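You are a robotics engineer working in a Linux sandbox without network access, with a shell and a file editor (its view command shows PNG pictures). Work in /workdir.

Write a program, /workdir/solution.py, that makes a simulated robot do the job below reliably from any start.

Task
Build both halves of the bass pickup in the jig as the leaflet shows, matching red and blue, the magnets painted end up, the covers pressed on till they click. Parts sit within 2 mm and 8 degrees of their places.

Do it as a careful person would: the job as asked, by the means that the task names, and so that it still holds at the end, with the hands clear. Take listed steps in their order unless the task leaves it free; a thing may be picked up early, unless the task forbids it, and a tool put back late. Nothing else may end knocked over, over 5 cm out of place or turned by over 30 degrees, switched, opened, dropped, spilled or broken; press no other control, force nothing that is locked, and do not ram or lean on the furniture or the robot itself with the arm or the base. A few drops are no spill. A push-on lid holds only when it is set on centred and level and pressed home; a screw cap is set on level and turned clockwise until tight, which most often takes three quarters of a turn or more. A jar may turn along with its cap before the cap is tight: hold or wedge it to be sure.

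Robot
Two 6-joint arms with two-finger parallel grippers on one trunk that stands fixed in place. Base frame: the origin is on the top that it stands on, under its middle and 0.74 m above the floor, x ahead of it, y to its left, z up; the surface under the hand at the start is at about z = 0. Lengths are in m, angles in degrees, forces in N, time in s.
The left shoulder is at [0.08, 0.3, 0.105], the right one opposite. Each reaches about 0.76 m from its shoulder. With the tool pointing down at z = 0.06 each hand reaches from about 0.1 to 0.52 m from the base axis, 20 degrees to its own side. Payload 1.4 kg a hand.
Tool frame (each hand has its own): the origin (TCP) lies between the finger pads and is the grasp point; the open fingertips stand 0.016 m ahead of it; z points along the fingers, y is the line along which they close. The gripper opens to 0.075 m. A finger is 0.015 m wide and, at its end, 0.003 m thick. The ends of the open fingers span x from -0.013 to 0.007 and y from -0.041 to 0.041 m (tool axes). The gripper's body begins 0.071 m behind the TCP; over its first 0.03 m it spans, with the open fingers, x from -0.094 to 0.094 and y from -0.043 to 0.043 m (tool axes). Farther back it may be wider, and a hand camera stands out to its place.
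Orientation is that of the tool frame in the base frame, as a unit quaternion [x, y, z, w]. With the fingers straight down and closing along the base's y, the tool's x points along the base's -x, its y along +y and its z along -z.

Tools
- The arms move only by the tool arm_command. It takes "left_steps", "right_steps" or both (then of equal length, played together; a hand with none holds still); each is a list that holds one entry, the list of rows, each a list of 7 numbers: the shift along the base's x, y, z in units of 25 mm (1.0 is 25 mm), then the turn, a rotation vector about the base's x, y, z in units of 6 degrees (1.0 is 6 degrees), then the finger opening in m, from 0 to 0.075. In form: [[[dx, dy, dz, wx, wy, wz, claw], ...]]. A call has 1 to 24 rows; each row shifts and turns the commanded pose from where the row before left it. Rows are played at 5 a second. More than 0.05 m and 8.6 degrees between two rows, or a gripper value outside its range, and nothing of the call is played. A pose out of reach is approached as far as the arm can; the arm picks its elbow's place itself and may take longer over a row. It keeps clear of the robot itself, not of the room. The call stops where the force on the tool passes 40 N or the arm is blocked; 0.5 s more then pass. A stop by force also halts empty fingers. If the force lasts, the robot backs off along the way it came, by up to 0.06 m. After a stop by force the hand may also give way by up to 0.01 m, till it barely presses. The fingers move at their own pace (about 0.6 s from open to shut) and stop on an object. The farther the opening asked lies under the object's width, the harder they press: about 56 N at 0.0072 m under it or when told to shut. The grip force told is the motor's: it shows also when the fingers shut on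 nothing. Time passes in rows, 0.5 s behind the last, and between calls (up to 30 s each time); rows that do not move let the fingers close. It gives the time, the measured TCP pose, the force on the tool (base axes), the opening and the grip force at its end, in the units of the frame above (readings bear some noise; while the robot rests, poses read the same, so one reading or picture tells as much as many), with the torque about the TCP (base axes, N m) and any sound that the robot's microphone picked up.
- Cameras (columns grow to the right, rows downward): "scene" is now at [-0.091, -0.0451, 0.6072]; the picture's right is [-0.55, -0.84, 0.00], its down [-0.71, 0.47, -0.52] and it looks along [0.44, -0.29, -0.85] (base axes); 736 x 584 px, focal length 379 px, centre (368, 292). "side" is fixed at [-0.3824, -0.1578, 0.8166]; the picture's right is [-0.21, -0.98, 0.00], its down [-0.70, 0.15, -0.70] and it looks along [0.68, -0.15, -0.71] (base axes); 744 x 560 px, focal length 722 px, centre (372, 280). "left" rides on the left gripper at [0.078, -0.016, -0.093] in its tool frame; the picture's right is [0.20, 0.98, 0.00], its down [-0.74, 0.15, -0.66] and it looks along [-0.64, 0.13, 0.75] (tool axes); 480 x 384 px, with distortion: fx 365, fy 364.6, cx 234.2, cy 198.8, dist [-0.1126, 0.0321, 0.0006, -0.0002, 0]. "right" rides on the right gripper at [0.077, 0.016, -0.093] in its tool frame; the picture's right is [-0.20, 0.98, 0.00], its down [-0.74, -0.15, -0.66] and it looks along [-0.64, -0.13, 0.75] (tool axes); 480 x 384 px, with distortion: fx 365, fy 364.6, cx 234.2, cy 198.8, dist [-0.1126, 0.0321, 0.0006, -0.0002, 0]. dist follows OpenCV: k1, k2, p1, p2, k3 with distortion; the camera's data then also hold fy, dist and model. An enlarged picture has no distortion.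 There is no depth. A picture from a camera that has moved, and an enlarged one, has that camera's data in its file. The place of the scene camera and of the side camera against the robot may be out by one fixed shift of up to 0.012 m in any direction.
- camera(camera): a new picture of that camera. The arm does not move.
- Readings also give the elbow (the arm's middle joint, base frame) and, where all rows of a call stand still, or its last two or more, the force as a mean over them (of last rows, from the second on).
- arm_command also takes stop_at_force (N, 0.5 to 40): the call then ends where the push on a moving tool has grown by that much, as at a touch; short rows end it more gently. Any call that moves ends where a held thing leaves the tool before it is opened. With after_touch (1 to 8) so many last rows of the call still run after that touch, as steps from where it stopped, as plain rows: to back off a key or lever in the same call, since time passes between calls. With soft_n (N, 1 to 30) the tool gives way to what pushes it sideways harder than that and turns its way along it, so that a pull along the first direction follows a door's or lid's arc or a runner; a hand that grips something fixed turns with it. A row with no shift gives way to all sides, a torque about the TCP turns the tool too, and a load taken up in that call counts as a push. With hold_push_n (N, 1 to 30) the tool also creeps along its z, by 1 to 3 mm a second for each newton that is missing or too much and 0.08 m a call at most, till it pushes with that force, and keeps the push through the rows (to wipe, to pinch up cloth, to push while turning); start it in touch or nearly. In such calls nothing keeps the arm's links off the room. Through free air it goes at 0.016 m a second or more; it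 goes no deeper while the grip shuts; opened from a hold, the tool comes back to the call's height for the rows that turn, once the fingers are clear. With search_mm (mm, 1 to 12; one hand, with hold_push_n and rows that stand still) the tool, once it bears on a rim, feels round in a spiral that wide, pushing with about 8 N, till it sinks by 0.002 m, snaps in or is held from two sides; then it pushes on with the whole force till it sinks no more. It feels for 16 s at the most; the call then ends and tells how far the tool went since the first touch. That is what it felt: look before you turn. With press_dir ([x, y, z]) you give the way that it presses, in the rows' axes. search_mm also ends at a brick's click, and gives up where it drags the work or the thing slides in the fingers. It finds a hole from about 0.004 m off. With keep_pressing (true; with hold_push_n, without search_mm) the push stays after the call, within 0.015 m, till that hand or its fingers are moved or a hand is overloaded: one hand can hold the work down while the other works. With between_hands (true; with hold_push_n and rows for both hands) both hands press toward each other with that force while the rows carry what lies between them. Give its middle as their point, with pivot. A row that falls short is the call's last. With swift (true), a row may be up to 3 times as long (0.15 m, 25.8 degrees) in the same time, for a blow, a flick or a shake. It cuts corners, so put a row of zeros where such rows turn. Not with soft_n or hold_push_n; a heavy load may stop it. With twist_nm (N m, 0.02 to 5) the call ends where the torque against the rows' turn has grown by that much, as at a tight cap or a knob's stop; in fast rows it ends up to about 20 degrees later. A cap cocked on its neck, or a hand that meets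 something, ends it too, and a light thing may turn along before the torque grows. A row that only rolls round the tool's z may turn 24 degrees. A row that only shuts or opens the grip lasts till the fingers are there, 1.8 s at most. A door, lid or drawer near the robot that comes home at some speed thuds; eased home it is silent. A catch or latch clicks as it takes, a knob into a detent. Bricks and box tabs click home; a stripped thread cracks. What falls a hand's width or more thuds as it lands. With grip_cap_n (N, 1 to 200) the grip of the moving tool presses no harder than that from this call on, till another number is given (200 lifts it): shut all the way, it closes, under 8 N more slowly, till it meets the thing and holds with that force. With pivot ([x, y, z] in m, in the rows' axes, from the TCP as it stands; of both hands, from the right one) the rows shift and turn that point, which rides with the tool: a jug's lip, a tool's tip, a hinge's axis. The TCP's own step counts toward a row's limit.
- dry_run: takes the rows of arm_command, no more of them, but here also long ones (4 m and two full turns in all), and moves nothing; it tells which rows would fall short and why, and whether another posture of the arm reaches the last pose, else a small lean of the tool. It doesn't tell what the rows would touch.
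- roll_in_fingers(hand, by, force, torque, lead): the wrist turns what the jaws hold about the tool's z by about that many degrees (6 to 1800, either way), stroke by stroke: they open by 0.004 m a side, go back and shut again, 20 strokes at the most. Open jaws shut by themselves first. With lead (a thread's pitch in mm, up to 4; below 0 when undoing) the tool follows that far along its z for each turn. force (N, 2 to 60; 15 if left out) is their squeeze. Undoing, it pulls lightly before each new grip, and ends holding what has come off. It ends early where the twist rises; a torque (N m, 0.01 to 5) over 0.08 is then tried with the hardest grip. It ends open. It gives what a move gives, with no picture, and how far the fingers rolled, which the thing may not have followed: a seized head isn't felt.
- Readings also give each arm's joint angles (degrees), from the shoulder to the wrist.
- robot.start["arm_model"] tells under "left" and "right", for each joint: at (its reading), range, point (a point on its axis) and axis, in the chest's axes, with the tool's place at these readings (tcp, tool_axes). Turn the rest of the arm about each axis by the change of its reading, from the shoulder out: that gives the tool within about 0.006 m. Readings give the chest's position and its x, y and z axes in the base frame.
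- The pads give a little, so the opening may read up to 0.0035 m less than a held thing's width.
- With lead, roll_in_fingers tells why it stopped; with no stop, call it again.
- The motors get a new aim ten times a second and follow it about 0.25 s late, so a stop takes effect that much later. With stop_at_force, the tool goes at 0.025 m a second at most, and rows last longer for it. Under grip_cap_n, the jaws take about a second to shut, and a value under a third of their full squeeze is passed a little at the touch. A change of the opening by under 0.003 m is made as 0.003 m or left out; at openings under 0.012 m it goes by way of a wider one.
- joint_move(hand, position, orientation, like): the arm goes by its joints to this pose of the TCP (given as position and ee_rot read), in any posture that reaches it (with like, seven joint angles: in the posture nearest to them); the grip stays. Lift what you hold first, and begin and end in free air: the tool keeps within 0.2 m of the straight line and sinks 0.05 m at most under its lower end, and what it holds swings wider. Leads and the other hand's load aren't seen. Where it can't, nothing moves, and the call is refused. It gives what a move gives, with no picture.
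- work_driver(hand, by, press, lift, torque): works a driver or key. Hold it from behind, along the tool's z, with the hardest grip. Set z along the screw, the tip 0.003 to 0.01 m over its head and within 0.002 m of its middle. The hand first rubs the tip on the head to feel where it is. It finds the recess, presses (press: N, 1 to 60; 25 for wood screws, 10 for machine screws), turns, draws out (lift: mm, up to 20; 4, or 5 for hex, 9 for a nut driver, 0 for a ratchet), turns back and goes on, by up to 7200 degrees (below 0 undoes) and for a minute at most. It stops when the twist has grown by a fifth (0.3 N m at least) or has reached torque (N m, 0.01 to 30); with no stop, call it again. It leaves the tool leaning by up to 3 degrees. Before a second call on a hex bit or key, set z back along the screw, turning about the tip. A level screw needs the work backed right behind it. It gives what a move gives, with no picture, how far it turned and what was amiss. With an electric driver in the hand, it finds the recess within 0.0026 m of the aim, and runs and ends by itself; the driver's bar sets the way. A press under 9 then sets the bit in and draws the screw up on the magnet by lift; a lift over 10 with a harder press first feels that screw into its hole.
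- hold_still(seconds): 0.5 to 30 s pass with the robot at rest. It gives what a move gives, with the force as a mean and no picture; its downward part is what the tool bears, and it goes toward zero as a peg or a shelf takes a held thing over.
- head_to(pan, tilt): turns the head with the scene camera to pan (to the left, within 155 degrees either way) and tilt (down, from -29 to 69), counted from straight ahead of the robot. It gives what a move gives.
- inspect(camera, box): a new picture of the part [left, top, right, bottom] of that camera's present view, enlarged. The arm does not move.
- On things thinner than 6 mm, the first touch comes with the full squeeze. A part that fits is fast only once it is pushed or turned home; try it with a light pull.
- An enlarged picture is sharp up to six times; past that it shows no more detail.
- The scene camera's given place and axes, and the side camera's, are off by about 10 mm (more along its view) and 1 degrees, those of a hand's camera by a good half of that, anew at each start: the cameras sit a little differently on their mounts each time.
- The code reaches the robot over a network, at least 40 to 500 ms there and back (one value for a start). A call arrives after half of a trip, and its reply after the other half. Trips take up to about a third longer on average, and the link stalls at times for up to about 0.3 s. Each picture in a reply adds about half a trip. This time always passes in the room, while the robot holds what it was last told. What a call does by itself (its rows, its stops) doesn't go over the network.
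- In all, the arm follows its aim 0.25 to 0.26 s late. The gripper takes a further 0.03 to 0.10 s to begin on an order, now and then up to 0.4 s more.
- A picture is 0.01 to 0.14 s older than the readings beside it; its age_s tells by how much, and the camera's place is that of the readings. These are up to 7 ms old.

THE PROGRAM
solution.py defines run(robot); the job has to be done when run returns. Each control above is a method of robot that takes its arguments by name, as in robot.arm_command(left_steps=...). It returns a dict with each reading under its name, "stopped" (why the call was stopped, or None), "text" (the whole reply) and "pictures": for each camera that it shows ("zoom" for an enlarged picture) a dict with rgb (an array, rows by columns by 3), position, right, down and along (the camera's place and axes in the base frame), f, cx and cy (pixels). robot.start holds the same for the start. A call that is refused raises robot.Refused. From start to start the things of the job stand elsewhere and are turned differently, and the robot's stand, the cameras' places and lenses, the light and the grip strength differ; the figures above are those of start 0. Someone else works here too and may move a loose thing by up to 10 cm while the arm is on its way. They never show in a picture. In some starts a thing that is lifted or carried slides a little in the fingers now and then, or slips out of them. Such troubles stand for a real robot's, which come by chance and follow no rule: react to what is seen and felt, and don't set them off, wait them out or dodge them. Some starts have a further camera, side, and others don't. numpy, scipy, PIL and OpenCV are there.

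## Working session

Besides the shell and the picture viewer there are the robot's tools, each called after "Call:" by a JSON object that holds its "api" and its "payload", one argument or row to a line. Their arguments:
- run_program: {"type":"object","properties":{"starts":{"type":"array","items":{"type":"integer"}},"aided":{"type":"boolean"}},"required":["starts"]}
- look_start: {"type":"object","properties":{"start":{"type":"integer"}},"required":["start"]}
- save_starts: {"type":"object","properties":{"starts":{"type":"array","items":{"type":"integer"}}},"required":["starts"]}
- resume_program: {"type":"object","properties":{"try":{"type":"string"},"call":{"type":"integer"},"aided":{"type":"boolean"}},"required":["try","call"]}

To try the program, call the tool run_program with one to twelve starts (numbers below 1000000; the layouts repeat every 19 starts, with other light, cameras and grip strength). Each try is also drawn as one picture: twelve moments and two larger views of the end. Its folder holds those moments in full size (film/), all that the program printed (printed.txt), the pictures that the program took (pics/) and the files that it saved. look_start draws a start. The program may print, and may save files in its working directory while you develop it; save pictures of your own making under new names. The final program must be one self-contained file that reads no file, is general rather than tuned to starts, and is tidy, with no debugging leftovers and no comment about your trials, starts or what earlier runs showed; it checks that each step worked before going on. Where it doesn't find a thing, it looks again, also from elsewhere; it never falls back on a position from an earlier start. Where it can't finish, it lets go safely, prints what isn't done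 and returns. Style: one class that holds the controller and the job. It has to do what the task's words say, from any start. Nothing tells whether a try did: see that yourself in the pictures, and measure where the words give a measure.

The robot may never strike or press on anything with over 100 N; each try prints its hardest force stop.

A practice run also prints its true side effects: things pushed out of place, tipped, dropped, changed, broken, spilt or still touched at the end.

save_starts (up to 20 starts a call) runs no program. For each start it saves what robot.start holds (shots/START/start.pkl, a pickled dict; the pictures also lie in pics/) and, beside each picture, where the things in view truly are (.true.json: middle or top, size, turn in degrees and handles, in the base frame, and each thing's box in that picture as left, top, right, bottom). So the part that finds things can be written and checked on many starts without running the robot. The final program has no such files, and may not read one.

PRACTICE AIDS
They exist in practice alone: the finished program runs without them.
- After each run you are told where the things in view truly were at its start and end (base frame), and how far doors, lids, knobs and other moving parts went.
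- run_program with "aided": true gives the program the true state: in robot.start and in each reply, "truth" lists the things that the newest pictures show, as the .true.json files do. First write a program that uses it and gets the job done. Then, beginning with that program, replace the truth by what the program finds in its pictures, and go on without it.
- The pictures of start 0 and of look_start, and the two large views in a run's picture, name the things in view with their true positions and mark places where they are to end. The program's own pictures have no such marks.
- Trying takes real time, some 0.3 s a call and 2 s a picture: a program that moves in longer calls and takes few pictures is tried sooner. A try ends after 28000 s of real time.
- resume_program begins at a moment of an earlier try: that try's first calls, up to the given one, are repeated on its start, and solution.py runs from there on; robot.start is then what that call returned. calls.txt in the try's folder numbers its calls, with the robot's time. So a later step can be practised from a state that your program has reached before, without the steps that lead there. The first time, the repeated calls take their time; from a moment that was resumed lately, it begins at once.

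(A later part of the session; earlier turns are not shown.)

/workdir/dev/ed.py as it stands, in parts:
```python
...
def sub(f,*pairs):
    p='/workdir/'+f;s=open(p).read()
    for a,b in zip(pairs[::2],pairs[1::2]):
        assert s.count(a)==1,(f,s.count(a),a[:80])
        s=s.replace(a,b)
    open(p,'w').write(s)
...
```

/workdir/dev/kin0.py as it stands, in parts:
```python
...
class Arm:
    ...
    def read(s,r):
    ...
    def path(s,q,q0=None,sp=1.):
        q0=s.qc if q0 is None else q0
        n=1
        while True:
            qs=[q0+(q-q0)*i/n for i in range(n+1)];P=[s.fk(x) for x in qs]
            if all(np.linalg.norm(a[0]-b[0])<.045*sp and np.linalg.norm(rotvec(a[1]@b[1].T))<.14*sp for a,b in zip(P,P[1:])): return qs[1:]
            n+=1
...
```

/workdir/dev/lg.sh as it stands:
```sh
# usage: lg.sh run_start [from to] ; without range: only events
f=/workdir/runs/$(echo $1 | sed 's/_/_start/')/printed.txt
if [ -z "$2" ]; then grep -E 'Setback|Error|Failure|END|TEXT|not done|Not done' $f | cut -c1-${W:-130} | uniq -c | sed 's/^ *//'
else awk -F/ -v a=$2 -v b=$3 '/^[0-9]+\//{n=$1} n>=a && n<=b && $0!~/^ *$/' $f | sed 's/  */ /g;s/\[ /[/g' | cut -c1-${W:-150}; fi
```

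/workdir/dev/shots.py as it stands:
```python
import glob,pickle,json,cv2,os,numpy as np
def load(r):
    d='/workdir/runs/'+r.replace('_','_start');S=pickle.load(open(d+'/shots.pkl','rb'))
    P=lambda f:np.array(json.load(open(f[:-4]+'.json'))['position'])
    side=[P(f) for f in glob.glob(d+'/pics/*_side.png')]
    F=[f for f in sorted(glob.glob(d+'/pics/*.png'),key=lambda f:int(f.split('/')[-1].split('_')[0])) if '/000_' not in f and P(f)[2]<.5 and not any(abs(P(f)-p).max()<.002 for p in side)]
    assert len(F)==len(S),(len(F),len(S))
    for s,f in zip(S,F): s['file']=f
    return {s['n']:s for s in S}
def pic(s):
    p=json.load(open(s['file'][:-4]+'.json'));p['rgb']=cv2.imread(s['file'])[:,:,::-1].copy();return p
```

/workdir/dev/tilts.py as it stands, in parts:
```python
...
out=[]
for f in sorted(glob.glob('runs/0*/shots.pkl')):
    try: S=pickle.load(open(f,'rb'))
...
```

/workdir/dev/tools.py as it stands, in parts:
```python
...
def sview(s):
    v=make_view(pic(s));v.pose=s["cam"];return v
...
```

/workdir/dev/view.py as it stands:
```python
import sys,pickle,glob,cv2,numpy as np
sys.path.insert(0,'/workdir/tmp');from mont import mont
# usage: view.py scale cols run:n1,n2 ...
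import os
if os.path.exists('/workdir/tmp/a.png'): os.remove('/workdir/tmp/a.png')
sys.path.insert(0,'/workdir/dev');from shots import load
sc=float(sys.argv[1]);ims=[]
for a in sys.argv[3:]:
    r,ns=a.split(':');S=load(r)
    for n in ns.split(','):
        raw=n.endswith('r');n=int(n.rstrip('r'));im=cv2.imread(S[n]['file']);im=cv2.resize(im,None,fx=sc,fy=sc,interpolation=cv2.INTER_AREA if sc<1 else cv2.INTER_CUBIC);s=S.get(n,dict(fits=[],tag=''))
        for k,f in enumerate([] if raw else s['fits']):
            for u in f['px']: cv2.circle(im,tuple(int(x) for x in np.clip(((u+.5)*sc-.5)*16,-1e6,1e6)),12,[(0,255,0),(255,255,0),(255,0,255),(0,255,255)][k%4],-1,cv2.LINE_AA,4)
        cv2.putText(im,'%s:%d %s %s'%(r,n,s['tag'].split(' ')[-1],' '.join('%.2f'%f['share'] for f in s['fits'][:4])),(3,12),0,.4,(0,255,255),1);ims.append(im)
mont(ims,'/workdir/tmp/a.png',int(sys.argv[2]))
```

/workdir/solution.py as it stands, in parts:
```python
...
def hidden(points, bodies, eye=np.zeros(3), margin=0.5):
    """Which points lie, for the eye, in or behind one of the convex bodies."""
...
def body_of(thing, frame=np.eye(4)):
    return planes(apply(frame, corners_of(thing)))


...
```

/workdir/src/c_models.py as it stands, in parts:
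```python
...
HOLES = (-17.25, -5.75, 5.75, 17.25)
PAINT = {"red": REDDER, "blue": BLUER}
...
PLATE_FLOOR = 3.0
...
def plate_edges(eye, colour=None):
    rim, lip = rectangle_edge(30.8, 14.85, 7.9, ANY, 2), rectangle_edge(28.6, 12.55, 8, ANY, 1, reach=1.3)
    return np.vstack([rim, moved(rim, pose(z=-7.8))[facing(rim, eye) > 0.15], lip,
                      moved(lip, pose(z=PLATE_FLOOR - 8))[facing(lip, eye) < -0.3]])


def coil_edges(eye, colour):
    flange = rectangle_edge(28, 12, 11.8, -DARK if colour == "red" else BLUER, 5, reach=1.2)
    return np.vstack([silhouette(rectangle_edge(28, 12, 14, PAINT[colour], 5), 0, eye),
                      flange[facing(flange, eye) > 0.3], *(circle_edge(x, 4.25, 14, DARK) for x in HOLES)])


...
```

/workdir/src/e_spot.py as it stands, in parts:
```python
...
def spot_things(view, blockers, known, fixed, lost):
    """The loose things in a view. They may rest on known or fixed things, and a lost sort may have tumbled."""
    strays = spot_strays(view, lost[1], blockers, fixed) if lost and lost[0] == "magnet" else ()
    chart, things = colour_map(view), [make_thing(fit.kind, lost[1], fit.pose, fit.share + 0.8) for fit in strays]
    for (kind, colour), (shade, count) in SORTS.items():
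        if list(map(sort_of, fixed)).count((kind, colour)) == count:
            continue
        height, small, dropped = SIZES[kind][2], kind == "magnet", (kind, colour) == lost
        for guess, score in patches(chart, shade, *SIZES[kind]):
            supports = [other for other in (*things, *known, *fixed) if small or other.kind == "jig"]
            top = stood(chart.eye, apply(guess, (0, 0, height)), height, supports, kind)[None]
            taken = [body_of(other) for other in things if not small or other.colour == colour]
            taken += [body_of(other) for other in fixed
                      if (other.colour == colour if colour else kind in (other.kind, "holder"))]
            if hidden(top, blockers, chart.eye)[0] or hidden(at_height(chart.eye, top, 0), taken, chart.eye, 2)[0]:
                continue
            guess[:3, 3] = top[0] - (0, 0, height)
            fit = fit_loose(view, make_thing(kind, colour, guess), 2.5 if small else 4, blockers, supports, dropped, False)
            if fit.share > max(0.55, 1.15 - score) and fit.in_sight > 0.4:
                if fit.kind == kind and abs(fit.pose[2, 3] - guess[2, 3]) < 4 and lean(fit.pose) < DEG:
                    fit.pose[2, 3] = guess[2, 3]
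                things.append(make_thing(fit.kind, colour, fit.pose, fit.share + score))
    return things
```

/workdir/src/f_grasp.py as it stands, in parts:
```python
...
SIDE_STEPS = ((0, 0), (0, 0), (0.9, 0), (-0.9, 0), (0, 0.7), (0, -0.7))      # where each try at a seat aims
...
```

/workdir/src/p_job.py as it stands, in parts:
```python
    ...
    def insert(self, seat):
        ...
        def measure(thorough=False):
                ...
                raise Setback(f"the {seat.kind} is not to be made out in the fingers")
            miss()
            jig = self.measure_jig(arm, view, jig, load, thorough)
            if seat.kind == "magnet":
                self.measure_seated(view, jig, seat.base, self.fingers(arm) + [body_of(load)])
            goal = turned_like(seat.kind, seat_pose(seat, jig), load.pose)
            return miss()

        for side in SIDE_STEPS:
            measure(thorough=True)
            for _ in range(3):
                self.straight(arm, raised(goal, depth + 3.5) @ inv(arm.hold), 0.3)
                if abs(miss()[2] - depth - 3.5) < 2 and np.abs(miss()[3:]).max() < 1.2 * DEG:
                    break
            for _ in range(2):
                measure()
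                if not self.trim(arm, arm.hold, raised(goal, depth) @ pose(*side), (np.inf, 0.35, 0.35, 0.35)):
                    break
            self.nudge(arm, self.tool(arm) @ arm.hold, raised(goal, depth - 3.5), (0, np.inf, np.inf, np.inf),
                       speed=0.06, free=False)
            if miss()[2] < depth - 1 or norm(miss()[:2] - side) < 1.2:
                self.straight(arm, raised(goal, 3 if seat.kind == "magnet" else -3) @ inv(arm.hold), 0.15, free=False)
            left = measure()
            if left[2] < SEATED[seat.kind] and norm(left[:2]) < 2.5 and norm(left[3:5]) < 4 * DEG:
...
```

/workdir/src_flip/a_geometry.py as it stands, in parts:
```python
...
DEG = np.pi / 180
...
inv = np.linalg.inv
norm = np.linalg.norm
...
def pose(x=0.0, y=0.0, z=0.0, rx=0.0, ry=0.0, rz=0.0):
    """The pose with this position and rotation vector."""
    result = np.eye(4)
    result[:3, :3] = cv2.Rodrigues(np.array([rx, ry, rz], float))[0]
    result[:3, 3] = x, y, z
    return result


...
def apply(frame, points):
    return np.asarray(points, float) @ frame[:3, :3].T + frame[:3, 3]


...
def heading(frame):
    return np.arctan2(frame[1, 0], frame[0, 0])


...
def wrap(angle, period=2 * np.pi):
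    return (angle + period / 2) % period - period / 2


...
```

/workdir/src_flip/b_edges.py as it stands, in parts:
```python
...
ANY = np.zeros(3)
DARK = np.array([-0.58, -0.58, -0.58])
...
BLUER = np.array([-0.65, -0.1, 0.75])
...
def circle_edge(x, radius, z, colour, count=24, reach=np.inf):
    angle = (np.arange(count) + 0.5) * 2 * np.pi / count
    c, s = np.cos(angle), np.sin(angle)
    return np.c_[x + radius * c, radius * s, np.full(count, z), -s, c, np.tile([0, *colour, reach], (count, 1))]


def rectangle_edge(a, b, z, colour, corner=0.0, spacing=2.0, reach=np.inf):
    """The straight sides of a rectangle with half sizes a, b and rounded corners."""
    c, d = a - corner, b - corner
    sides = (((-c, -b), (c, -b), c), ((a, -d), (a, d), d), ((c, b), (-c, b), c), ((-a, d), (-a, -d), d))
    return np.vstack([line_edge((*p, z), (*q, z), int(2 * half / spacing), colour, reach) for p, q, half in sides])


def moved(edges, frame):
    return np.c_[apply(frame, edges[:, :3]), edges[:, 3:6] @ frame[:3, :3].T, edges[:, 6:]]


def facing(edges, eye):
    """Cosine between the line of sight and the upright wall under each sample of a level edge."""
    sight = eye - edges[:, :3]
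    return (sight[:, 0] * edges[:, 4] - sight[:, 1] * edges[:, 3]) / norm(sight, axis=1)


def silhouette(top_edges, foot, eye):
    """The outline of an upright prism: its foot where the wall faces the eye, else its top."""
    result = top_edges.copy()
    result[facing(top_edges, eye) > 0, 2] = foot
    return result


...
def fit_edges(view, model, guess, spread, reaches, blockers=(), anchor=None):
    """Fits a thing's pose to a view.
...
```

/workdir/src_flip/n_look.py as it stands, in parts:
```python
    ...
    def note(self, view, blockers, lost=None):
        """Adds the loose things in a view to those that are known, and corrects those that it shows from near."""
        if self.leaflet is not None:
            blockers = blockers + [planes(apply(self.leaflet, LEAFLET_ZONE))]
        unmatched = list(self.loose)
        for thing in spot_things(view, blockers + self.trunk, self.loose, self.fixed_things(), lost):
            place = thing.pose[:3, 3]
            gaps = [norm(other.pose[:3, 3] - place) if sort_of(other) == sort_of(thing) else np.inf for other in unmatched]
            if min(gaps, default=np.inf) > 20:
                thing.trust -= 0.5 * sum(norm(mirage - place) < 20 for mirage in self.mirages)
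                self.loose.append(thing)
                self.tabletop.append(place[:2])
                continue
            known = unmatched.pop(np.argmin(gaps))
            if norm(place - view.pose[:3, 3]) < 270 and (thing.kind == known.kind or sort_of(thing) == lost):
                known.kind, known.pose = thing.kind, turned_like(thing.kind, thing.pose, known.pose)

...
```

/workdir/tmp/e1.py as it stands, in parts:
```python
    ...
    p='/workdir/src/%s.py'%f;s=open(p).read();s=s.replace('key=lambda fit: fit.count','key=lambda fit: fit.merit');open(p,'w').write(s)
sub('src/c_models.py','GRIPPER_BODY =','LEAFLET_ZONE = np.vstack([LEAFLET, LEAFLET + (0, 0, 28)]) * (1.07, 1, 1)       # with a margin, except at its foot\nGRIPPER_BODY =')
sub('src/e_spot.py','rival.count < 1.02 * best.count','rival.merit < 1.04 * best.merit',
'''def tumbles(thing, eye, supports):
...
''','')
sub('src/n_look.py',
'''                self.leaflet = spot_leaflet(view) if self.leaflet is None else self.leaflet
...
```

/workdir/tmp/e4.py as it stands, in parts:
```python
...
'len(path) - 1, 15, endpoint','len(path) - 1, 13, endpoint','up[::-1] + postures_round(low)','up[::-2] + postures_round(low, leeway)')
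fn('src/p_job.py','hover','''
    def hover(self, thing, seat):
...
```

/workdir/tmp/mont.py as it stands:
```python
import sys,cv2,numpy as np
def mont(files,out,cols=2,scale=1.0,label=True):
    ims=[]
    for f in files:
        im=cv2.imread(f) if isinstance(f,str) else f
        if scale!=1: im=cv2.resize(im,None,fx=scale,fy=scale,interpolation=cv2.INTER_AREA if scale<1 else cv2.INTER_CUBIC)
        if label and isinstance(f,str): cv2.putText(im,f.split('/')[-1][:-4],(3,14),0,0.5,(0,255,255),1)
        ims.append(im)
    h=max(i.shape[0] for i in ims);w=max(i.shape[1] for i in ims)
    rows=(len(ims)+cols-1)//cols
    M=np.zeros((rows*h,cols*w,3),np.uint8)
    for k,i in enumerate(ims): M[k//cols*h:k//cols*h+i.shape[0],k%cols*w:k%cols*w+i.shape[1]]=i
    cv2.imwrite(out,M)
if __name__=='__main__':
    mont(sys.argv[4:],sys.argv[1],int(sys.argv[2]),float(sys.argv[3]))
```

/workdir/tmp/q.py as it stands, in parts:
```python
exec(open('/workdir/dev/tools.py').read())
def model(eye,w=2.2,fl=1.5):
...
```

```bash
cd /workdir && cat dev/tries.py | head -30; for r in 019 022 023 028 029; do echo $r; python3 dev/tries.py $r | cut -c1-120; done
```

```text
import sys,glob,re,collections
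C=collections.defaultdict(collections.Counter);J=[]
for f in sorted(sum((glob.glob('/workdir/runs/%s*/printed.txt'%a) for a in sys.argv[1:]),[])):
    kind=None;n=0;L=open(f).read().split('\n')
    for i,l in enumerate(L):
        if re.search('INSTALL \\w',l): kind=l.split()[2];n=0
        if re.match(r'\d+/\d+\s+hold',l) and re.match(r'\d+/\d+\s+m ',L[i+1]):
            n+=1
            if n==1: first=l.split('/')[0]
        if 'CHECK' in l and n:
            C[kind][n]+=1
            if n>1 and kind!='magnet' or n>2: J.append('%s:%s %s x%d'%(f.split('/')[-2].replace('start',''),first,kind,n))
            n=0
for k in C: print(k,sorted(C[k].items()))
print('; '.join(J))
019
plate [(1, 19), (3, 1)]
coil [(1, 14), (2, 2), (3, 1), (4, 1), (6, 1)]
magnet [(1, 70), (4, 1), (5, 1), (6, 3)]
cover [(1, 17), (2, 1)]
019_133:407 magnet x6; 019_135:103 coil x6; 019_135:293 magnet x6; 019_135:438 magnet x5; 019_140:102 coil x2; 019_140:4
022
plate [(1, 17), (5, 1)]
coil [(1, 13), (2, 2), (3, 1)]
magnet [(1, 8)]
cover [(1, 1), (2, 1)]
022_145:590 cover x2; 022_800:103 coil x2; 022_801:45 plate x5; 022_801:228 coil x2; 022_804:167 coil x3
023
plate [(1, 12), (2, 1)]
coil [(1, 11), (2, 1)]
magnet [(1, 41), (2, 3)]
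cover [(1, 7), (2, 1)]
023_179:48 plate x2; 023_179:535 cover x2; 023_189:157 coil x2
028
plate [(1, 18), (2, 1), (3, 1)]
coil [(1, 14), (2, 2), (3, 2), (6, 1)]
magnet [(1, 62), (6, 8)]
cover [(1, 11), (2, 4), (6, 16)]
028_930:144 coil x6; 028_930:561 magnet x6; 028_930:834 magnet x6; 028_930:965 magnet x6; 028_930:1093 magnet x6; 028_93
029
plate [(1, 16), (2, 3)]
coil [(1, 11), (2, 6), (4, 1), (6, 3)]
magnet [(1, 69), (2, 2)]
cover [(1, 17), (6, 1)]
029_192:37 plate x2; 029_192:111 coil x6; 029_192:220 coil x6; 029_192:331 coil x4; 029_193:132 coil x2; 029_193:205 coi
```

```bash
cd /workdir && cat > dev/truemiss.py <<'EOF'
exec(open('/workdir/dev/tools.py').read())
r,a,b=sys.argv[1],int(sys.argv[2]),int(sys.argv[3]);d='/workdir/runs/'+r.replace('_','_start')
S={s['n']:s for s in pickle.load(open(d+'/shots.pkl','rb'))}
for l in open(d+'/printed.txt'):
    m=re.match(r'(\d+)/\d+\s+m \S+ \S+ \[(.*?)\]',l)
    if m and a<=int(m[1])<=b:
        s=S[int(m[1])];v=np.array(m[2].split(),float);k=s['load'][0]
        T=[t for t in s['truth'] if t['name'].endswith(k)];t=max(T,key=lambda t:t['centre'][2])
        B=[u for u in s['truth'] if u['name'].endswith('plate')];u=min(B,key=lambda u:norm(np.subtract(u['centre'],t['centre'])))
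        yaw=heading(s['fits'][0]['pose']);yaw=yaw+wrap(u['yaw']*DEG-yaw,np.pi)
        e=apply(pose(rz=-yaw),np.subtract(t['centre'],u['centre'])*1000)
        print(m[1],v[:3],v[5],'true',e.round(1),t['yaw'],u['yaw'],np.array(u['centre'])*1000)
EOF
python3 dev/truemiss.py 029_192 100 190; sh dev/lg.sh 029_192 30 100 | grep -E 'CHECK|hover|cal'
```

```text
111 [ 1.6  2.6 32. ] -0.0 true [ 2.8  2.8 39. ] -45.0 -45.0 [ 253. -202.   22.]
114 [ 0.5 -0.9  7.6] 0.0 true [ 2.1 -0.7 15. ] -45.0 -45.0 [ 253. -202.   22.]
116 [-0.4 -0.7  7.4] 0.0 true [ 1.4 -1.4 15. ] -45.0 -45.0 [ 253. -202.   22.]
119 [0.2 0.4 2.6] 0.3 true [ 2.1  0.7 10. ] -45.0 -45.0 [ 253. -202.   22.]
122 [ 1.2  1.7 13.4] 0.5 true [ 2.8  1.4 21. ] -45.0 -45.0 [ 253. -202.   22.]
124 [-0.5 -0.4  6.5] 0.2 true [ 1.4  0.  14. ] -45.0 -45.0 [ 253. -202.   22.]
127 [-0.1  0.6  2.7] 0.3 true [ 2.1  0.7 11. ] -45.0 -45.0 [ 253. -202.   22.]
130 [ 2.4  2.1 13.8] 0.6 true [ 3.5  2.1 21. ] -45.0 -45.0 [ 253. -202.   22.]
132 [-1.2 -0.6  8. ] -0.2 true [ 0.7 -0.7 16. ] -45.0 -45.0 [ 253. -202.   22.]
134 [ 0.7 -1.2  7.9] -0.2 true [ 2.8 -1.4 16. ] -45.0 -45.0 [ 253. -202.   22.]
137 [1.6 0.2 2.6] 0.5 true [ 2.8  0.  10. ] -44.0 -45.0 [ 253. -202.   22.]
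140 [ 2.2  2.  13.2] 0.7 true [ 3.5  2.1 20. ] -44.0 -45.0 [ 253. -202.   22.]
142 [-0.9 -0.2  7.4] -0.2 true [ 0.7 -0.7 15. ] -45.0 -45.0 [ 253. -202.   22.]
147 [-0.9 -0.8  7. ] 0.4 true [ 0.7 -0.7 15. ] -45.0 -45.0 [ 253. -202.   22.]
152 [-0.3  0.2  2.6] -0.0 true [ 1.4  0.  10. ] -45.0 -45.0 [ 253. -202.   22.]
155 [ 1.2  1.9 13.5] 0.1 true [ 2.8  1.4 21. ] -45.0 -45.0 [ 253. -202.   22.]
157 [-0.9 -1.1  7.5] -0.2 true [ 1.4 -1.4 15. ] -45.0 -45.0 [ 253. -202.   22.]
163 [-0.6  0.7  7.2] -0.3 true [ 1.4  0.  15. ] -45.0 -45.0 [ 253. -202.   22.]
170 [ 1.1 -0.1  2.7] 0.2 true [ 2.8  0.  10. ] -45.0 -45.0 [ 253. -202.   22.]
173 [ 2.8  1.6 13.8] 0.1 true [ 4.2  1.4 21. ] -45.0 -45.0 [ 253. -202.   22.]
175 [-0.7 -1.1  8.6] -0.2 true [ 1.4 -1.4 16. ] -45.0 -45.0 [ 253. -202.   22.]
181 [-0.2 -3.3  8. ] -0.3 true [ 1.4 -2.8 16. ] -45.0 -45.0 [ 253. -202.   22.]
187 [-0.4  0.2  2.7] 0.0 true [ 1.4  0.  11. ] -45.0 -45.0 [ 253. -202.   22.]
62/100 CHECK 0.84 0.85 0.91 [-0.4 0. 0.2 0.1 -0.3 -0. ] [-0.3 -0.1 0. 0. 0. 0. ] true [253, -202, 18, 18] -45.0 0
64/105 hover plate [371.5 -448.5 -1. ] right direct tilt 4 open 52 cost 0 q [-30. 19. 94. 70. 93. 65.]
97/150 CHECK 0.90 0.84 0.90 [-0.2 0.1 0.5 0.3 -0.7 -0.1] [-0.6 0.3 0. 0. 0. 0. ] true [321, -270, 18, 18] 135.0 0
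99/154 hover coil [421.6 -244.4 0. ] right direct tilt 10 open 46 cost 6 q [10. 17. 94. 63. 98. 56.]
```

```bash
cd /workdir && cat > dev/bias.py <<'EOF'
exec(open('/workdir/dev/tools.py').read())
SE={'plate':22,'coil':28,'cover':32}
for d in sorted(sum((glob.glob('/workdir/runs/%s*'%a) for a in sys.argv[1:]),[])):
    if not os.path.exists(d+'/shots.pkl'): continue
    S={s['n']:s for s in pickle.load(open(d+'/shots.pkl','rb'))};R={};N={};key=None
    for l in open(d+'/printed.txt'):
        if 'INSTALL' in l: key=''.join(w[:3] for w in l.split()[2:4])
        m=re.match(r'(\d+)/\d+\s+m \S+ \S+ \[(.*?)\]',l)
        if m:
            s=S[int(m[1])];v=np.array(m[2].split(),float);k=s['load'][0]
            if k not in SE or not s['truth'] or v[2]>16: continue
            T=[t for t in s['truth'] if t['name'].endswith(k)];t=min(T,key=lambda t:norm(np.array(t['centre'])*1000-s['tool'][:3,3]))
            R.setdefault(key,[]).append(t['centre'][2]*1000-SE[k]-v[2])
    print(d[-12:].replace('start',''),' '.join('%s %4.1f(%d)'%(k[:4],np.median(v),len(v)) for k,v in R.items()))
EOF
python3 dev/bias.py 019 023 028 029
```

```text
019_133 plar  0.3(3) plab  0.5(3) coir  1.5(3) coib  1.4(3) covr  0.2(3) covb  0.7(3)
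019_135 plar  0.8(3) plab -0.1(3) coir  1.2(22) coib  0.4(3) covr -0.7(3) covb  0.3(3)
019_136 plar  0.7(3) plab  1.0(2) coir  1.2(3) coib  0.9(3) covr  0.5(3) covb  0.8(3)
019_137 plar  0.1(3) plab  0.3(3) coir  0.8(3) coib  0.7(3) covr -0.1(3) covb -0.1(3)
019_140 plar  0.3(3) plab  0.2(3) coir  1.1(6) coib  0.8(3) covr  0.5(3) covb  0.2(6)
019_143 plar  0.9(3) plab  0.6(3) coir  1.1(3) coib  1.3(11) covr  0.4(3) covb  0.4(3)
019_144 plar -0.1(3) plab  0.5(3) coir  0.9(3) coib  0.8(3) covr  0.7(3) covb  0.7(3)
019_145 plar  0.6(3) plab  1.1(3) coir  1.0(3)
019_147 plar  0.2(11) plab  1.4(3) coir  0.7(3) coib  1.3(7) covr  0.2(3) covb  0.3(3)
019_148 plar -0.1(3) plab  0.1(3) coir  0.9(3) coib  1.1(15) covr  0.0(2) covb  0.2(3)
023_168 plar  0.3(3) plab  0.8(3) coir  0.6(3) coib  0.5(2) covr  0.3(3) covb  0.0(3)
023_169 plar -0.3(2) plab  0.7(3) coir  0.4(3) coib  0.2(3) covr -0.1(3) covb -0.5(3)
023_170 plar  0.5(3) plab  0.4(3) coir  1.1(3) coib  1.4(3)
023_179 plar  0.9(7) plab  1.3(3) coir  1.0(3) coib  0.6(3) covr  0.6(6) covb  0.5(3)
023_187 plar  0.4(3)
023_188 plar  0.5(3) plab  0.6(3) coir  0.4(3) coib  0.4(3) covr  0.0(3) covb  0.0(3)
023_189 plar  1.1(3) plab  0.2(2) coir  0.2(3) coib  0.9(7)
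028_928 plar  0.2(3)
028_930 plar  1.2(3) plab  0.5(2) coir  1.4(26) coib  1.1(3)
028_938 plar  0.5(2) plab  0.0(3) coir  1.2(3) coib  1.1(3) covr  0.6(175)
028_940 plar  0.7(3) plab  0.9(3) coir  1.1(3) coib  1.1(3) covr  0.9(3) covb  0.2(3)
028_941 plar  0.7(3) plab  0.6(3) coir  0.4(3) coib  1.0(11)
028_942 plar  0.4(3) plab  0.6(11) coir  1.3(3) coib  1.1(3) covr  0.5(6) covb  0.4(2)
028_943 plar  0.4(3) plab  1.0(3) coir  1.0(3) coib  0.4(3) covr  0.4(6) covb  0.5(3)
028_944 plar  1.1(3) plab  1.0(3) coir  1.2(10) coib  0.5(3) covr  0.1(125)
028_945 plar  1.0(10) plab  0.4(3) coir  1.4(7) coib  1.3(3) covr  0.1(3) covb  0.4(3)
028_946 plar -0.1(3) plab  0.4(3) coir  0.8(3) coib  1.0(7) covr  0.5(3) covb  7.9(24)
029_191 plar  0.6(3) plab  0.1(3) coir  0.8(3) coib  0.5(3) covr  0.4(3) covb  0.3(3)
029_192 plar  0.7(7) plab  1.0(3) coir  1.5(60) coib  1.3(3) covr  0.5(3) covb  0.8(3)
029_193 plar  0.8(3) plab  0.9(2) coir  1.2(7) coib  1.0(6) covr  0.7(22) covb  0.5(3)
029_206 plar  0.5(3) plab  1.0(3) coir  1.4(7) coib  1.4(29) covr  0.5(3) covb  0.8(3)
029_208 plar  0.6(3) plab  0.5(7) coir  1.0(3) coib  1.2(3) covr  0.6(3) covb  0.0(3)
029_957 plab  0.6(3) coir  1.1(7) coib  1.1(3) covr  0.6(3) covb  0.5(3)
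029_959 plar  0.5(7) plab  0.8(3) coir -0.1(3) coib  0.2(3) covr  0.4(3) covb  8.8(3)
029_961 plar -0.3(3)
029_963 plar  0.7(3) plab  0.8(3) coir  0.5(3) coib  1.3(3) covr  0.7(2) covb  0.7(3)
029_965 plar  0.2(3) plab  0.0(3) coir  0.0(3) coib  0.5(7) covr  0.2(3)
```

```bash
cd /workdir && cat > dev/bias2.py <<'EOF'
exec(open('/workdir/dev/tools.py').read())
SE={'plate':22,'coil':28,'cover':32};C=[]
for d in sorted(sum((glob.glob('/workdir/runs/%s*'%a) for a in ('019','022','023','028','029')),[])):
    try: S=load(d.split('/')[-1].replace('start',''))
    except Exception: continue
    N={}
    for l in open(d+'/printed.txt'):
        if 'INSTALL' in l: key=''.join(w[:3] for w in l.split()[2:4])
        m=re.match(r'(\d+)/\d+\s+m \S+ \S+ \[(.*?)\]',l)
        if m:
            s=S[int(m[1])];v=np.array(m[2].split(),float);k=s['load'][0]
            if k not in SE or not s['truth'] or v[2]>16 or len(s['fits'])<2: continue
            N[key]=N.get(key,0)+1
            if N[key]>6: continue
            T=[t for t in s['truth'] if t['name'].endswith(k)];t=min(T,key=lambda t:norm(np.array(t['centre'])*1000-s['tool'][:3,3]))
            B=[u for u in s['truth'] if u['name'].endswith('coil' if k=='cover' else 'plate')]
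            if not B or t['tilt']>20: continue
            u=min(B,key=lambda u:norm(np.subtract(u['centre'],t['centre'])))
            P=s['fits'][0]['pose'];e=apply(pose(rz=-heading(P)),np.subtract(t['centre'],u['centre'])*1000);e[2]=t['centre'][2]*1000-SE[k]
            eye=apply(inv(P),s['cam'][:3,3]);sg=np.sign(eye[0]);b=(e-v[:3])*[sg,sg,1]
            if norm(b)<5: C.append(dict(run=d[-12:].replace('start',''),key=key,kind=k,s={k_:s[k_] for k_ in('file','cam','fingers','load')},P=P,b=b,eye=eye*[sg,sg,1]))
pickle.dump(C,open('/workdir/tmp/bias.pkl','wb'))
for k in SE:
    B=np.array([c['b'] for c in C if c['kind']==k]);print(k,len(B),B.mean(0),B.std(0),np.mean([c['eye'] for c in C if c['kind']==k],0))
EOF
python3 dev/bias2.py; python3 dev/view.py 1 2 029_192:116,116r
```

```text
plate 280 [0.31 0.18 0.59] [0.85 0.78 0.45] [ 86.62  -6.09 107.87]
coil 309 [0.77 0.08 0.96] [0.64 0.47 0.44] [ 84.83  -7.02 113.97]
cover 186 [0.05 0.15 0.4 ] [0.54 0.67 0.37] [ 84.4   -4.48 110.6 ]
```

View /workdir/tmp/a.png

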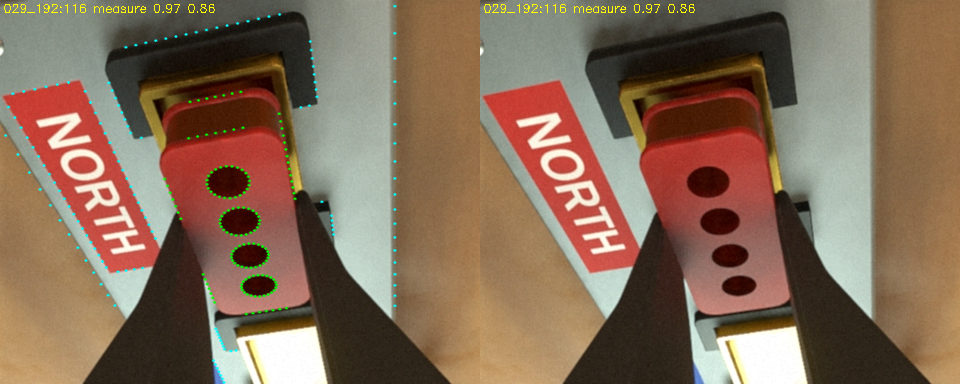

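```bash
cd /workdir && cat > dev/bias3.py <<'EOF'
exec(open('/workdir/dev/tools.py').read())
C=pickle.load(open('/workdir/tmp/bias.pkl','rb'))
def coil(i,j,r):
    def f(eye,colour):
        flange = rectangle_edge(28-i, 12-i, 11.8, -DARK if colour == "red" else BLUER, 5, reach=1.2)
        return np.vstack([silhouette(rectangle_edge(28-i, 12-i, 14-j, PAINT[colour], 5), j, eye),flange[facing(flange, eye) > 0.3], *(circle_edge(x, r, 14, DARK) for x in HOLES)])
    return f
def plate(i,j):
    def f(eye,colour):
        rim, lip = rectangle_edge(30.8-i, 14.85-i, 7.9, ANY, 2), rectangle_edge(28.6-j, 12.55-j, 8, ANY, 1, reach=1.3)
        return np.vstack([rim, moved(rim, pose(z=-7.8))[facing(rim, eye) > 0.15], lip,moved(lip, pose(z=PLATE_FLOOR - 8))[facing(lip, eye) < -0.3]])
    return f
V={'coil':{a:coil(*a) for a in[(0,0,4.25),(.15,.15,4.25),(.2,.2,4.25),(.25,.25,4.25),(.15,.15,4.2),(.15,.15,4.3)]},'plate':{a:plate(*a) for a in[(0,0),(.1,0),(0,.1),(.07,.07)]}}
for k in V:
    R={a:[] for a in V[k]};cs=[c for c in C if c['kind']==k]
    for c in cs:
        v=sview(c['s'])
        for a,m in V[k].items():
            f=fit_edges(v,lambda eye:m(eye,c['s']['load'][1]),c['P'],[3,3,3,1.5,1.5,1],(.7,.4,.3),c['s']['fingers'])
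            sight=c['P'][:3,3]-v.pose[:3,3];d=(f.pose-c['P'])[:3,3]@sight/norm(sight)
            R[a].append((c['b']@c['eye']/norm(c['eye'])+d,f.share))
    G=np.array([c['run']+c['key'] for c in cs])
    for a,r in R.items():
        r=np.array(r);m=np.array([r[G==g,0].mean() for g in set(G)]);print(k,a,'bias %.2f sd %.2f share %.3f'%(m.mean(),m.std(),r[:,1].mean()))
EOF
python3 dev/bias3.py
```

```text
coil (0, 0, 4.25) bias 1.23 sd 0.56 share 0.947
coil (0.15, 0.15, 4.25) bias 0.19 sd 0.57 share 0.935
coil (0.2, 0.2, 4.25) bias -0.12 sd 0.57 share 0.922
coil (0.25, 0.25, 4.25) bias -0.40 sd 0.60 share 0.899
coil (0.15, 0.15, 4.2) bias -0.03 sd 0.52 share 0.949
coil (0.15, 0.15, 4.3) bias 0.34 sd 0.61 share 0.889
plate (0, 0) bias 0.66 sd 0.47 share 0.819
plate (0.1, 0) bias 0.36 sd 0.49 share 0.805
plate (0, 0.1) bias 0.12 sd 0.50 share 0.823
plate (0.07, 0.07) bias 0.07 sd 0.48 share 0.825
```

```bash
cd /workdir && python3 - <<'EOF'
exec(open('dev/ed.py').read())
sub('src/c_models.py','rectangle_edge(30.8, 14.85, 7.9, ANY, 2), rectangle_edge(28.6, 12.55, 8','rectangle_edge(30.75, 14.8, 7.9, ANY, 2), rectangle_edge(28.55, 12.5, 8',
'rectangle_edge(28, 12, 11.8,','rectangle_edge(27.85, 11.85, 11.8,','rectangle_edge(28, 12, 14, PAINT[colour], 5), 0, eye)','rectangle_edge(27.85, 11.85, 13.85, PAINT[colour], 5), 0.15, eye)','circle_edge(x, 4.25, 14','circle_edge(x, 4.2, 14')
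EOF
sh dev/lg.sh 029_193 535 590 | grep -E ' m |hover' | cut -c1-110; python3 - <<'EOF'
exec(open('/workdir/dev/tools.py').read())
M=pickle.load(open('/workdir/runs/029_start193/moves.pkl','rb'))
for m in M:
    if 591<=m['n']<=604: print(m['n'],m['by'][-1][:5],((m['path'][-1]-m['q0'])/DEG),((m['q1']-m['q0'])/DEG),(m['lag'][1]/DEG)[3:],(m['lag'][-1]/DEG)[3:])
EOF
```

```text
535/750 m 0.87 0.77 [0.7 -0.9 30.1 -0.5 -0.7 0.2] F [-1.1 -0.8 -0.7] true [323, -133, 56, 56] -45.0 1
537/752 m 0.91 0.88 [1.2 0.1 12.7 -0.4 -0.2 0. ] F [-0.6 -0.2 0.5] true [323, -132, 39, 39] -45.0 0
543/759 m 0.91 0.87 [2.3 0.1 12.1 -0.4 -0.5 -0.4] F [-0.1 -0.2 0.8] true [324, -133, 39, 39] -45.0 1
551/770 m 0.94 0.89 [0.8 3.6 7. 1.2 -0.3 -0.1] F [0.6 -0.7 5.4] true [325, -130, 33, 34] -45.0 1
554/772 m 0.92 0.82 [0.6 3.6 16.6 0.8 -0. -0.4] F [0.9 -0.3 -1. ] true [325, -130, 43, 43] -45.0 1
556/774 m 0.92 0.87 [-3.5 0.5 10.3 -0.4 -0.2 0.5] F [-0.2 0.6 1.1] true [320, -129, 37, 37] -44.0 0
558/776 m 0.93 0.89 [-0.2 0.5 9.5 -0.4 -1.1 0.1] F [-0.4 0.2 0.2] true [323, -131, 36, 36] -45.0 1
562/781 m 0.94 0.72 [0.1 1.2 7.8 0.2 0.4 0. ] F [1.6 -1.4 10.5] true [323, -131, 34, 34] -45.0 1
565/783 m 0.91 0.91 [-0.4 0.8 20.5 0.8 0.3 0.1] F [-0.5 -0.1 -0.9] true [323, -131, 47, 47] -45.0 1
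567/785 m 0.92 0.86 [-1.4 1. 12.5 0.2 -0. -0.2] F [-0.6 0.5 1. ] true [322, -130, 39, 39] -45.0 0
571/790 m 0.92 0.88 [1.2 0.2 11.7 -0.1 -0.7 -0.2] F [-0.5 0.4 -0.3] true [323, -132, 38, 38] -45.0 1
576/796 m 0.92 0.87 [0.3 0.8 8. 0. 0.1 -0. ] F [0.6 -0.9 10.2] true [323, -131, 35, 35] -45.0 0
579/798 m 0.89 0.85 [0.3 1.2 15.7 -0.2 0.2 0.1] F [-0.3 0.7 -0.8] true [323, -131, 42, 42] -45.0 0
581/800 m 0.93 0.87 [-0.9 1.7 12.7 -0.1 0.1 -0.2] F [1.1 0.8 0. ] true [323, -130, 39, 39] -45.0 0
585/805 m 0.93 0.87 [-0.5 0.8 12.6 -0.1 -0. -0.1] F [-0.2 -0.1 -0.9] true [323, -131, 39, 39] -45.0 0
588/809 m 0.94 0.88 [-1.1 -0. 8.3 0.5 -0.5 0.2] F [-0.7 0.3 3.8] true [322, -131, 35, 35] -45.0 1
591 strai [-0.2   1.89 -0.26 -0.54 -0.03 -0.05] [ 0.1   1.71 -0.2  -1.06 -0.22 -0.25] [0.49 0.79 0.67] [-1.83 -1.26 -0.72]
593 nudge [0.   0.   0.   0.16 0.44 0.43] [-0.09 -0.   -0.05  0.04  0.43  0.49] [0.49 0.79 0.67] [-1.65 -1.19 -0.64]
594 nudge [ 0.    0.    0.    0.17 -0.16  0.  ] [-0.02  0.01 -0.06  0.38  0.01 -0.01] [0.66 0.79 0.65] [-1.65 -1.19 -0.64]
595 nudge [ 0.    0.    0.   -0.15 -0.21  0.  ] [ 0.05 -0.05 -0.02 -0.03 -0.48  0.01] [0.58 0.79 0.65] [-1.65 -1.4  -0.64]
596 nudge [ 0.    0.    0.   -0.09  0.36  0.  ] [ 0.09  0.06 -0.09 -0.03  0.26  0.11] [0.58 0.79 0.65] [-1.81 -1.3  -0.64]
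597 nudge [0.   0.   0.   0.   0.28 0.  ] [-0.09 -0.    0.01  0.01  0.42 -0.03] [0.58 0.83 0.65] [-1.85 -1.3  -0.64]
599 nudge [ 0.    0.    0.    0.13 -0.24  0.  ] [-0.02  0.02 -0.   -0.03 -0.48  0.03] [0.58 0.78 0.65] [-1.85 -1.3  -0.64]
600 nudge [0.   0.   0.   0.16 0.2  0.  ] [ 0.01  0.04 -0.01  0.37  0.03 -0.04] [0.77 0.78 0.65] [-1.85 -1.22 -0.64]
601 nudge [ 0.    0.    0.   -0.2   0.19  0.  ] [ 0.03 -0.04 -0.01 -0.23  0.26  0.01] [0.69 0.99 0.65] [-1.85 -1.22 -0.64]
602 nudge [0.   1.47 0.   0.   0.   0.  ] [-0.06  1.01 -0.1   0.11 -0.02  0.09] [0.69 0.96 0.65] [-1.83 -1.22 -0.64]
603 strai [-0.16  0.13  2.55 -3.11 -0.31 -0.46] [-0.23 -0.56  0.94 -1.11 -0.68 -0.33] [0.69 0.96 0.65] [-1.83 -1.22 -0.64]
```

```bash
cd /workdir && python3 - <<'EOF'
exec(open('dev/ed.py').read())
sub('src/p_job.py','        for side in SIDE_STEPS:','        for failures, side in enumerate(SIDE_STEPS):','''            for _ in range(2):
                measure()''','''            for _ in range(4 if failures else 2):
                measure()''')
EOF
grep -B6 -A4 'missed' runs/029_start191/printed.txt | sed 's/  */ /g;s/\[ /[/g' | cut -c1-140; echo; grep -B6 -A22 "hands' reach" runs/029_start206/printed.txt | grep -v -E ' (m|hold|off) ' | sed 's/  */ /g;s/\[ /[/g' | cut -c1-140
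```

```text
129/191 hover coil [716.5 -210.9 0. ] right RELAY tilt 41 open 46 cost 49 q [5. 49. 52. 38. 83. -8.]
131/191 reloc 0.99 0.99 [1.9 0.2 2.5 0. 0. 0.9] coi z 2.5 true [723, -222, 0, 0] -165.0 0
133/198 off [0.9 0.6 7.7] straight
135/201 reloc 0.99 0.29 [1.5 -0.8 0.2 0. 0. 0.1] coi z 2.8 true [723, -222, 0, 0] -165.0 0
136/204 off [-2.9 0.6 -7. ] straight
139/211 off [3.5 0.1 6.9] nudge
Setback: the fingers missed the coil
148/228 hover coil [719.7 -215.5 2.8] right RELAY tilt 47 open 46 cost 46 q [4. 48. 58. 28. 82. -7.]
150/228 reloc 1.00 0.68 [0.9 -0.3 -0.3 0. 0. -0.3] coi z 2.5 true [725, -222, 0, 0] -165.0 0
154/240 reloc 0.99 0.24 [0.7 -0.4 1. 0. 0. -0.1] coi z 3.6 true [725, -222, 0, 0] -165.0 0
163/256 hold 0.89 [0.8 -0. -0.4 0.1 -1. -0.3] gap 23.7

405/561 CHECK 0.97 1.00 [0.2 0.3 0. 0. 0. -0.4] true [319, -127, 21, 20] 142.0 0
405/561 INSTALL magnet red
407/567 hover magnet [362.2 -165.8 18. ] right direct tilt 0 open 30 cost 0 q [29. 20. 88. 73. 90. -76.]
409/567 reloc 0.09 0.24 [6.2 -27.2 24.7 15.1 88.3 15. ] fal z 42.7 true [319, -127, 21, 20] 142.0 0
Setback: the fallen magnet is out of the hands' reach
413/583 hover magnet [272.7 -224. 6.5] right direct tilt 0 open 30 cost 0 q [19. 5. 109. 66. 90. -10.]
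415/583 reloc 0.11 0.32 [0. 0. 0. 0. 0. -0.] mag z 6.5 true [301, -215, 0, -1] -149.0 0
Setback: the magnet is not where it was
419/597 hover magnet [146.3 -45. 6. ] right direct tilt 0 open 30 cost 0 q [66. 11. 101. 67. 90. 6.]
421/597 reloc 0.85 [-0.9 -1.1 1.7 0. 0. 0. ] mag z 7.7 true [154, -42, 6, 6] -49.0 0
424/601 reloc 0.85 [-0. 0.5 0.2 0. 0. 0. ] mag z 7.8 true [154, -42, 6, 6] -49.0 0
445/628 CHECK 0.83 1.00 [-0.1 -0.8 0. 0. 0. 0.1] true [327, -135, 21, 20] -90.0 0
445/628 INSTALL magnet red
447/634 hover magnet [166.4 18.3 0. ] right direct tilt 0 open 30 cost 0 q [61. 18. 94. 67. 90. 76.]
449/634 reloc 0.92 [-1.9 1. 1.2 0. 0. -0. ] mag z 1.2 true [173, 21, 0, -1] -121.0 0
452/637 reloc 0.91 [-0.6 0.1 0.6 0. 0. 0. ] mag z 1.8 true [173, 21, 0, -1] -121.0 0
473/664 CHECK 0.69 1.00 [-0.1 0.9 0. 0. 0. 0.1] true [335, -144, 21, 20] -166.0 0
```

```bash
cd /workdir && python3 - <<'EOF'
exec(open('dev/ed.py').read())
sub('src/n_look.py','''            if min(gaps, default=np.inf) > 20:
                thing.trust -= 0.5 * sum(norm(mirage - place) < 20 for mirage in self.mirages)
''','''            thing.trust -= 0.5 * sum(norm(mirage - place) < 20 for mirage in self.mirages)
            if min(gaps, default=np.inf) > 20:
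''','''            known = unmatched.pop(np.argmin(gaps))
''','''            known = unmatched.pop(np.argmin(gaps))
            known.trust = max(known.trust, thing.trust)
''')
sub('src/e_spot.py','''            if hidden(top, blockers''','''            taken += [body_of(other) for other in known if (kind, other.kind) == ("plate", "cover") and other.trust > 1.4]
            if hidden(top, blockers''')
EOF
python3 dev/lint.py; cat src/[a-z]_*.py > solution.py; awk 'length>125' solution.py; python3 -c "import ast;ast.parse(open('solution.py').read())"; cp -r src src_035
```

```text
unused local leaflet_edges eye
unused local measure goal
1862 lines; longest 126 ; over 125: 3
    return [angles + leeway * DEAD_BAND * (swing, lift, bend, bend, 0, 0) for bend, swing, lift in product((1, -1), repeat=3)]
            + [column(foot, foot + (0, 0, 165), 56) for foot in feet] + [planes(foot + box(36, 100, 0, 20)) for foot in feet])
        fit = max((fit_around(view, jig_edges, self.jig @ pose(x, y), [20, 20, 10, 4, 4, 6], (10, 6, 4, 3, 2, 1, 1), blockers)
```

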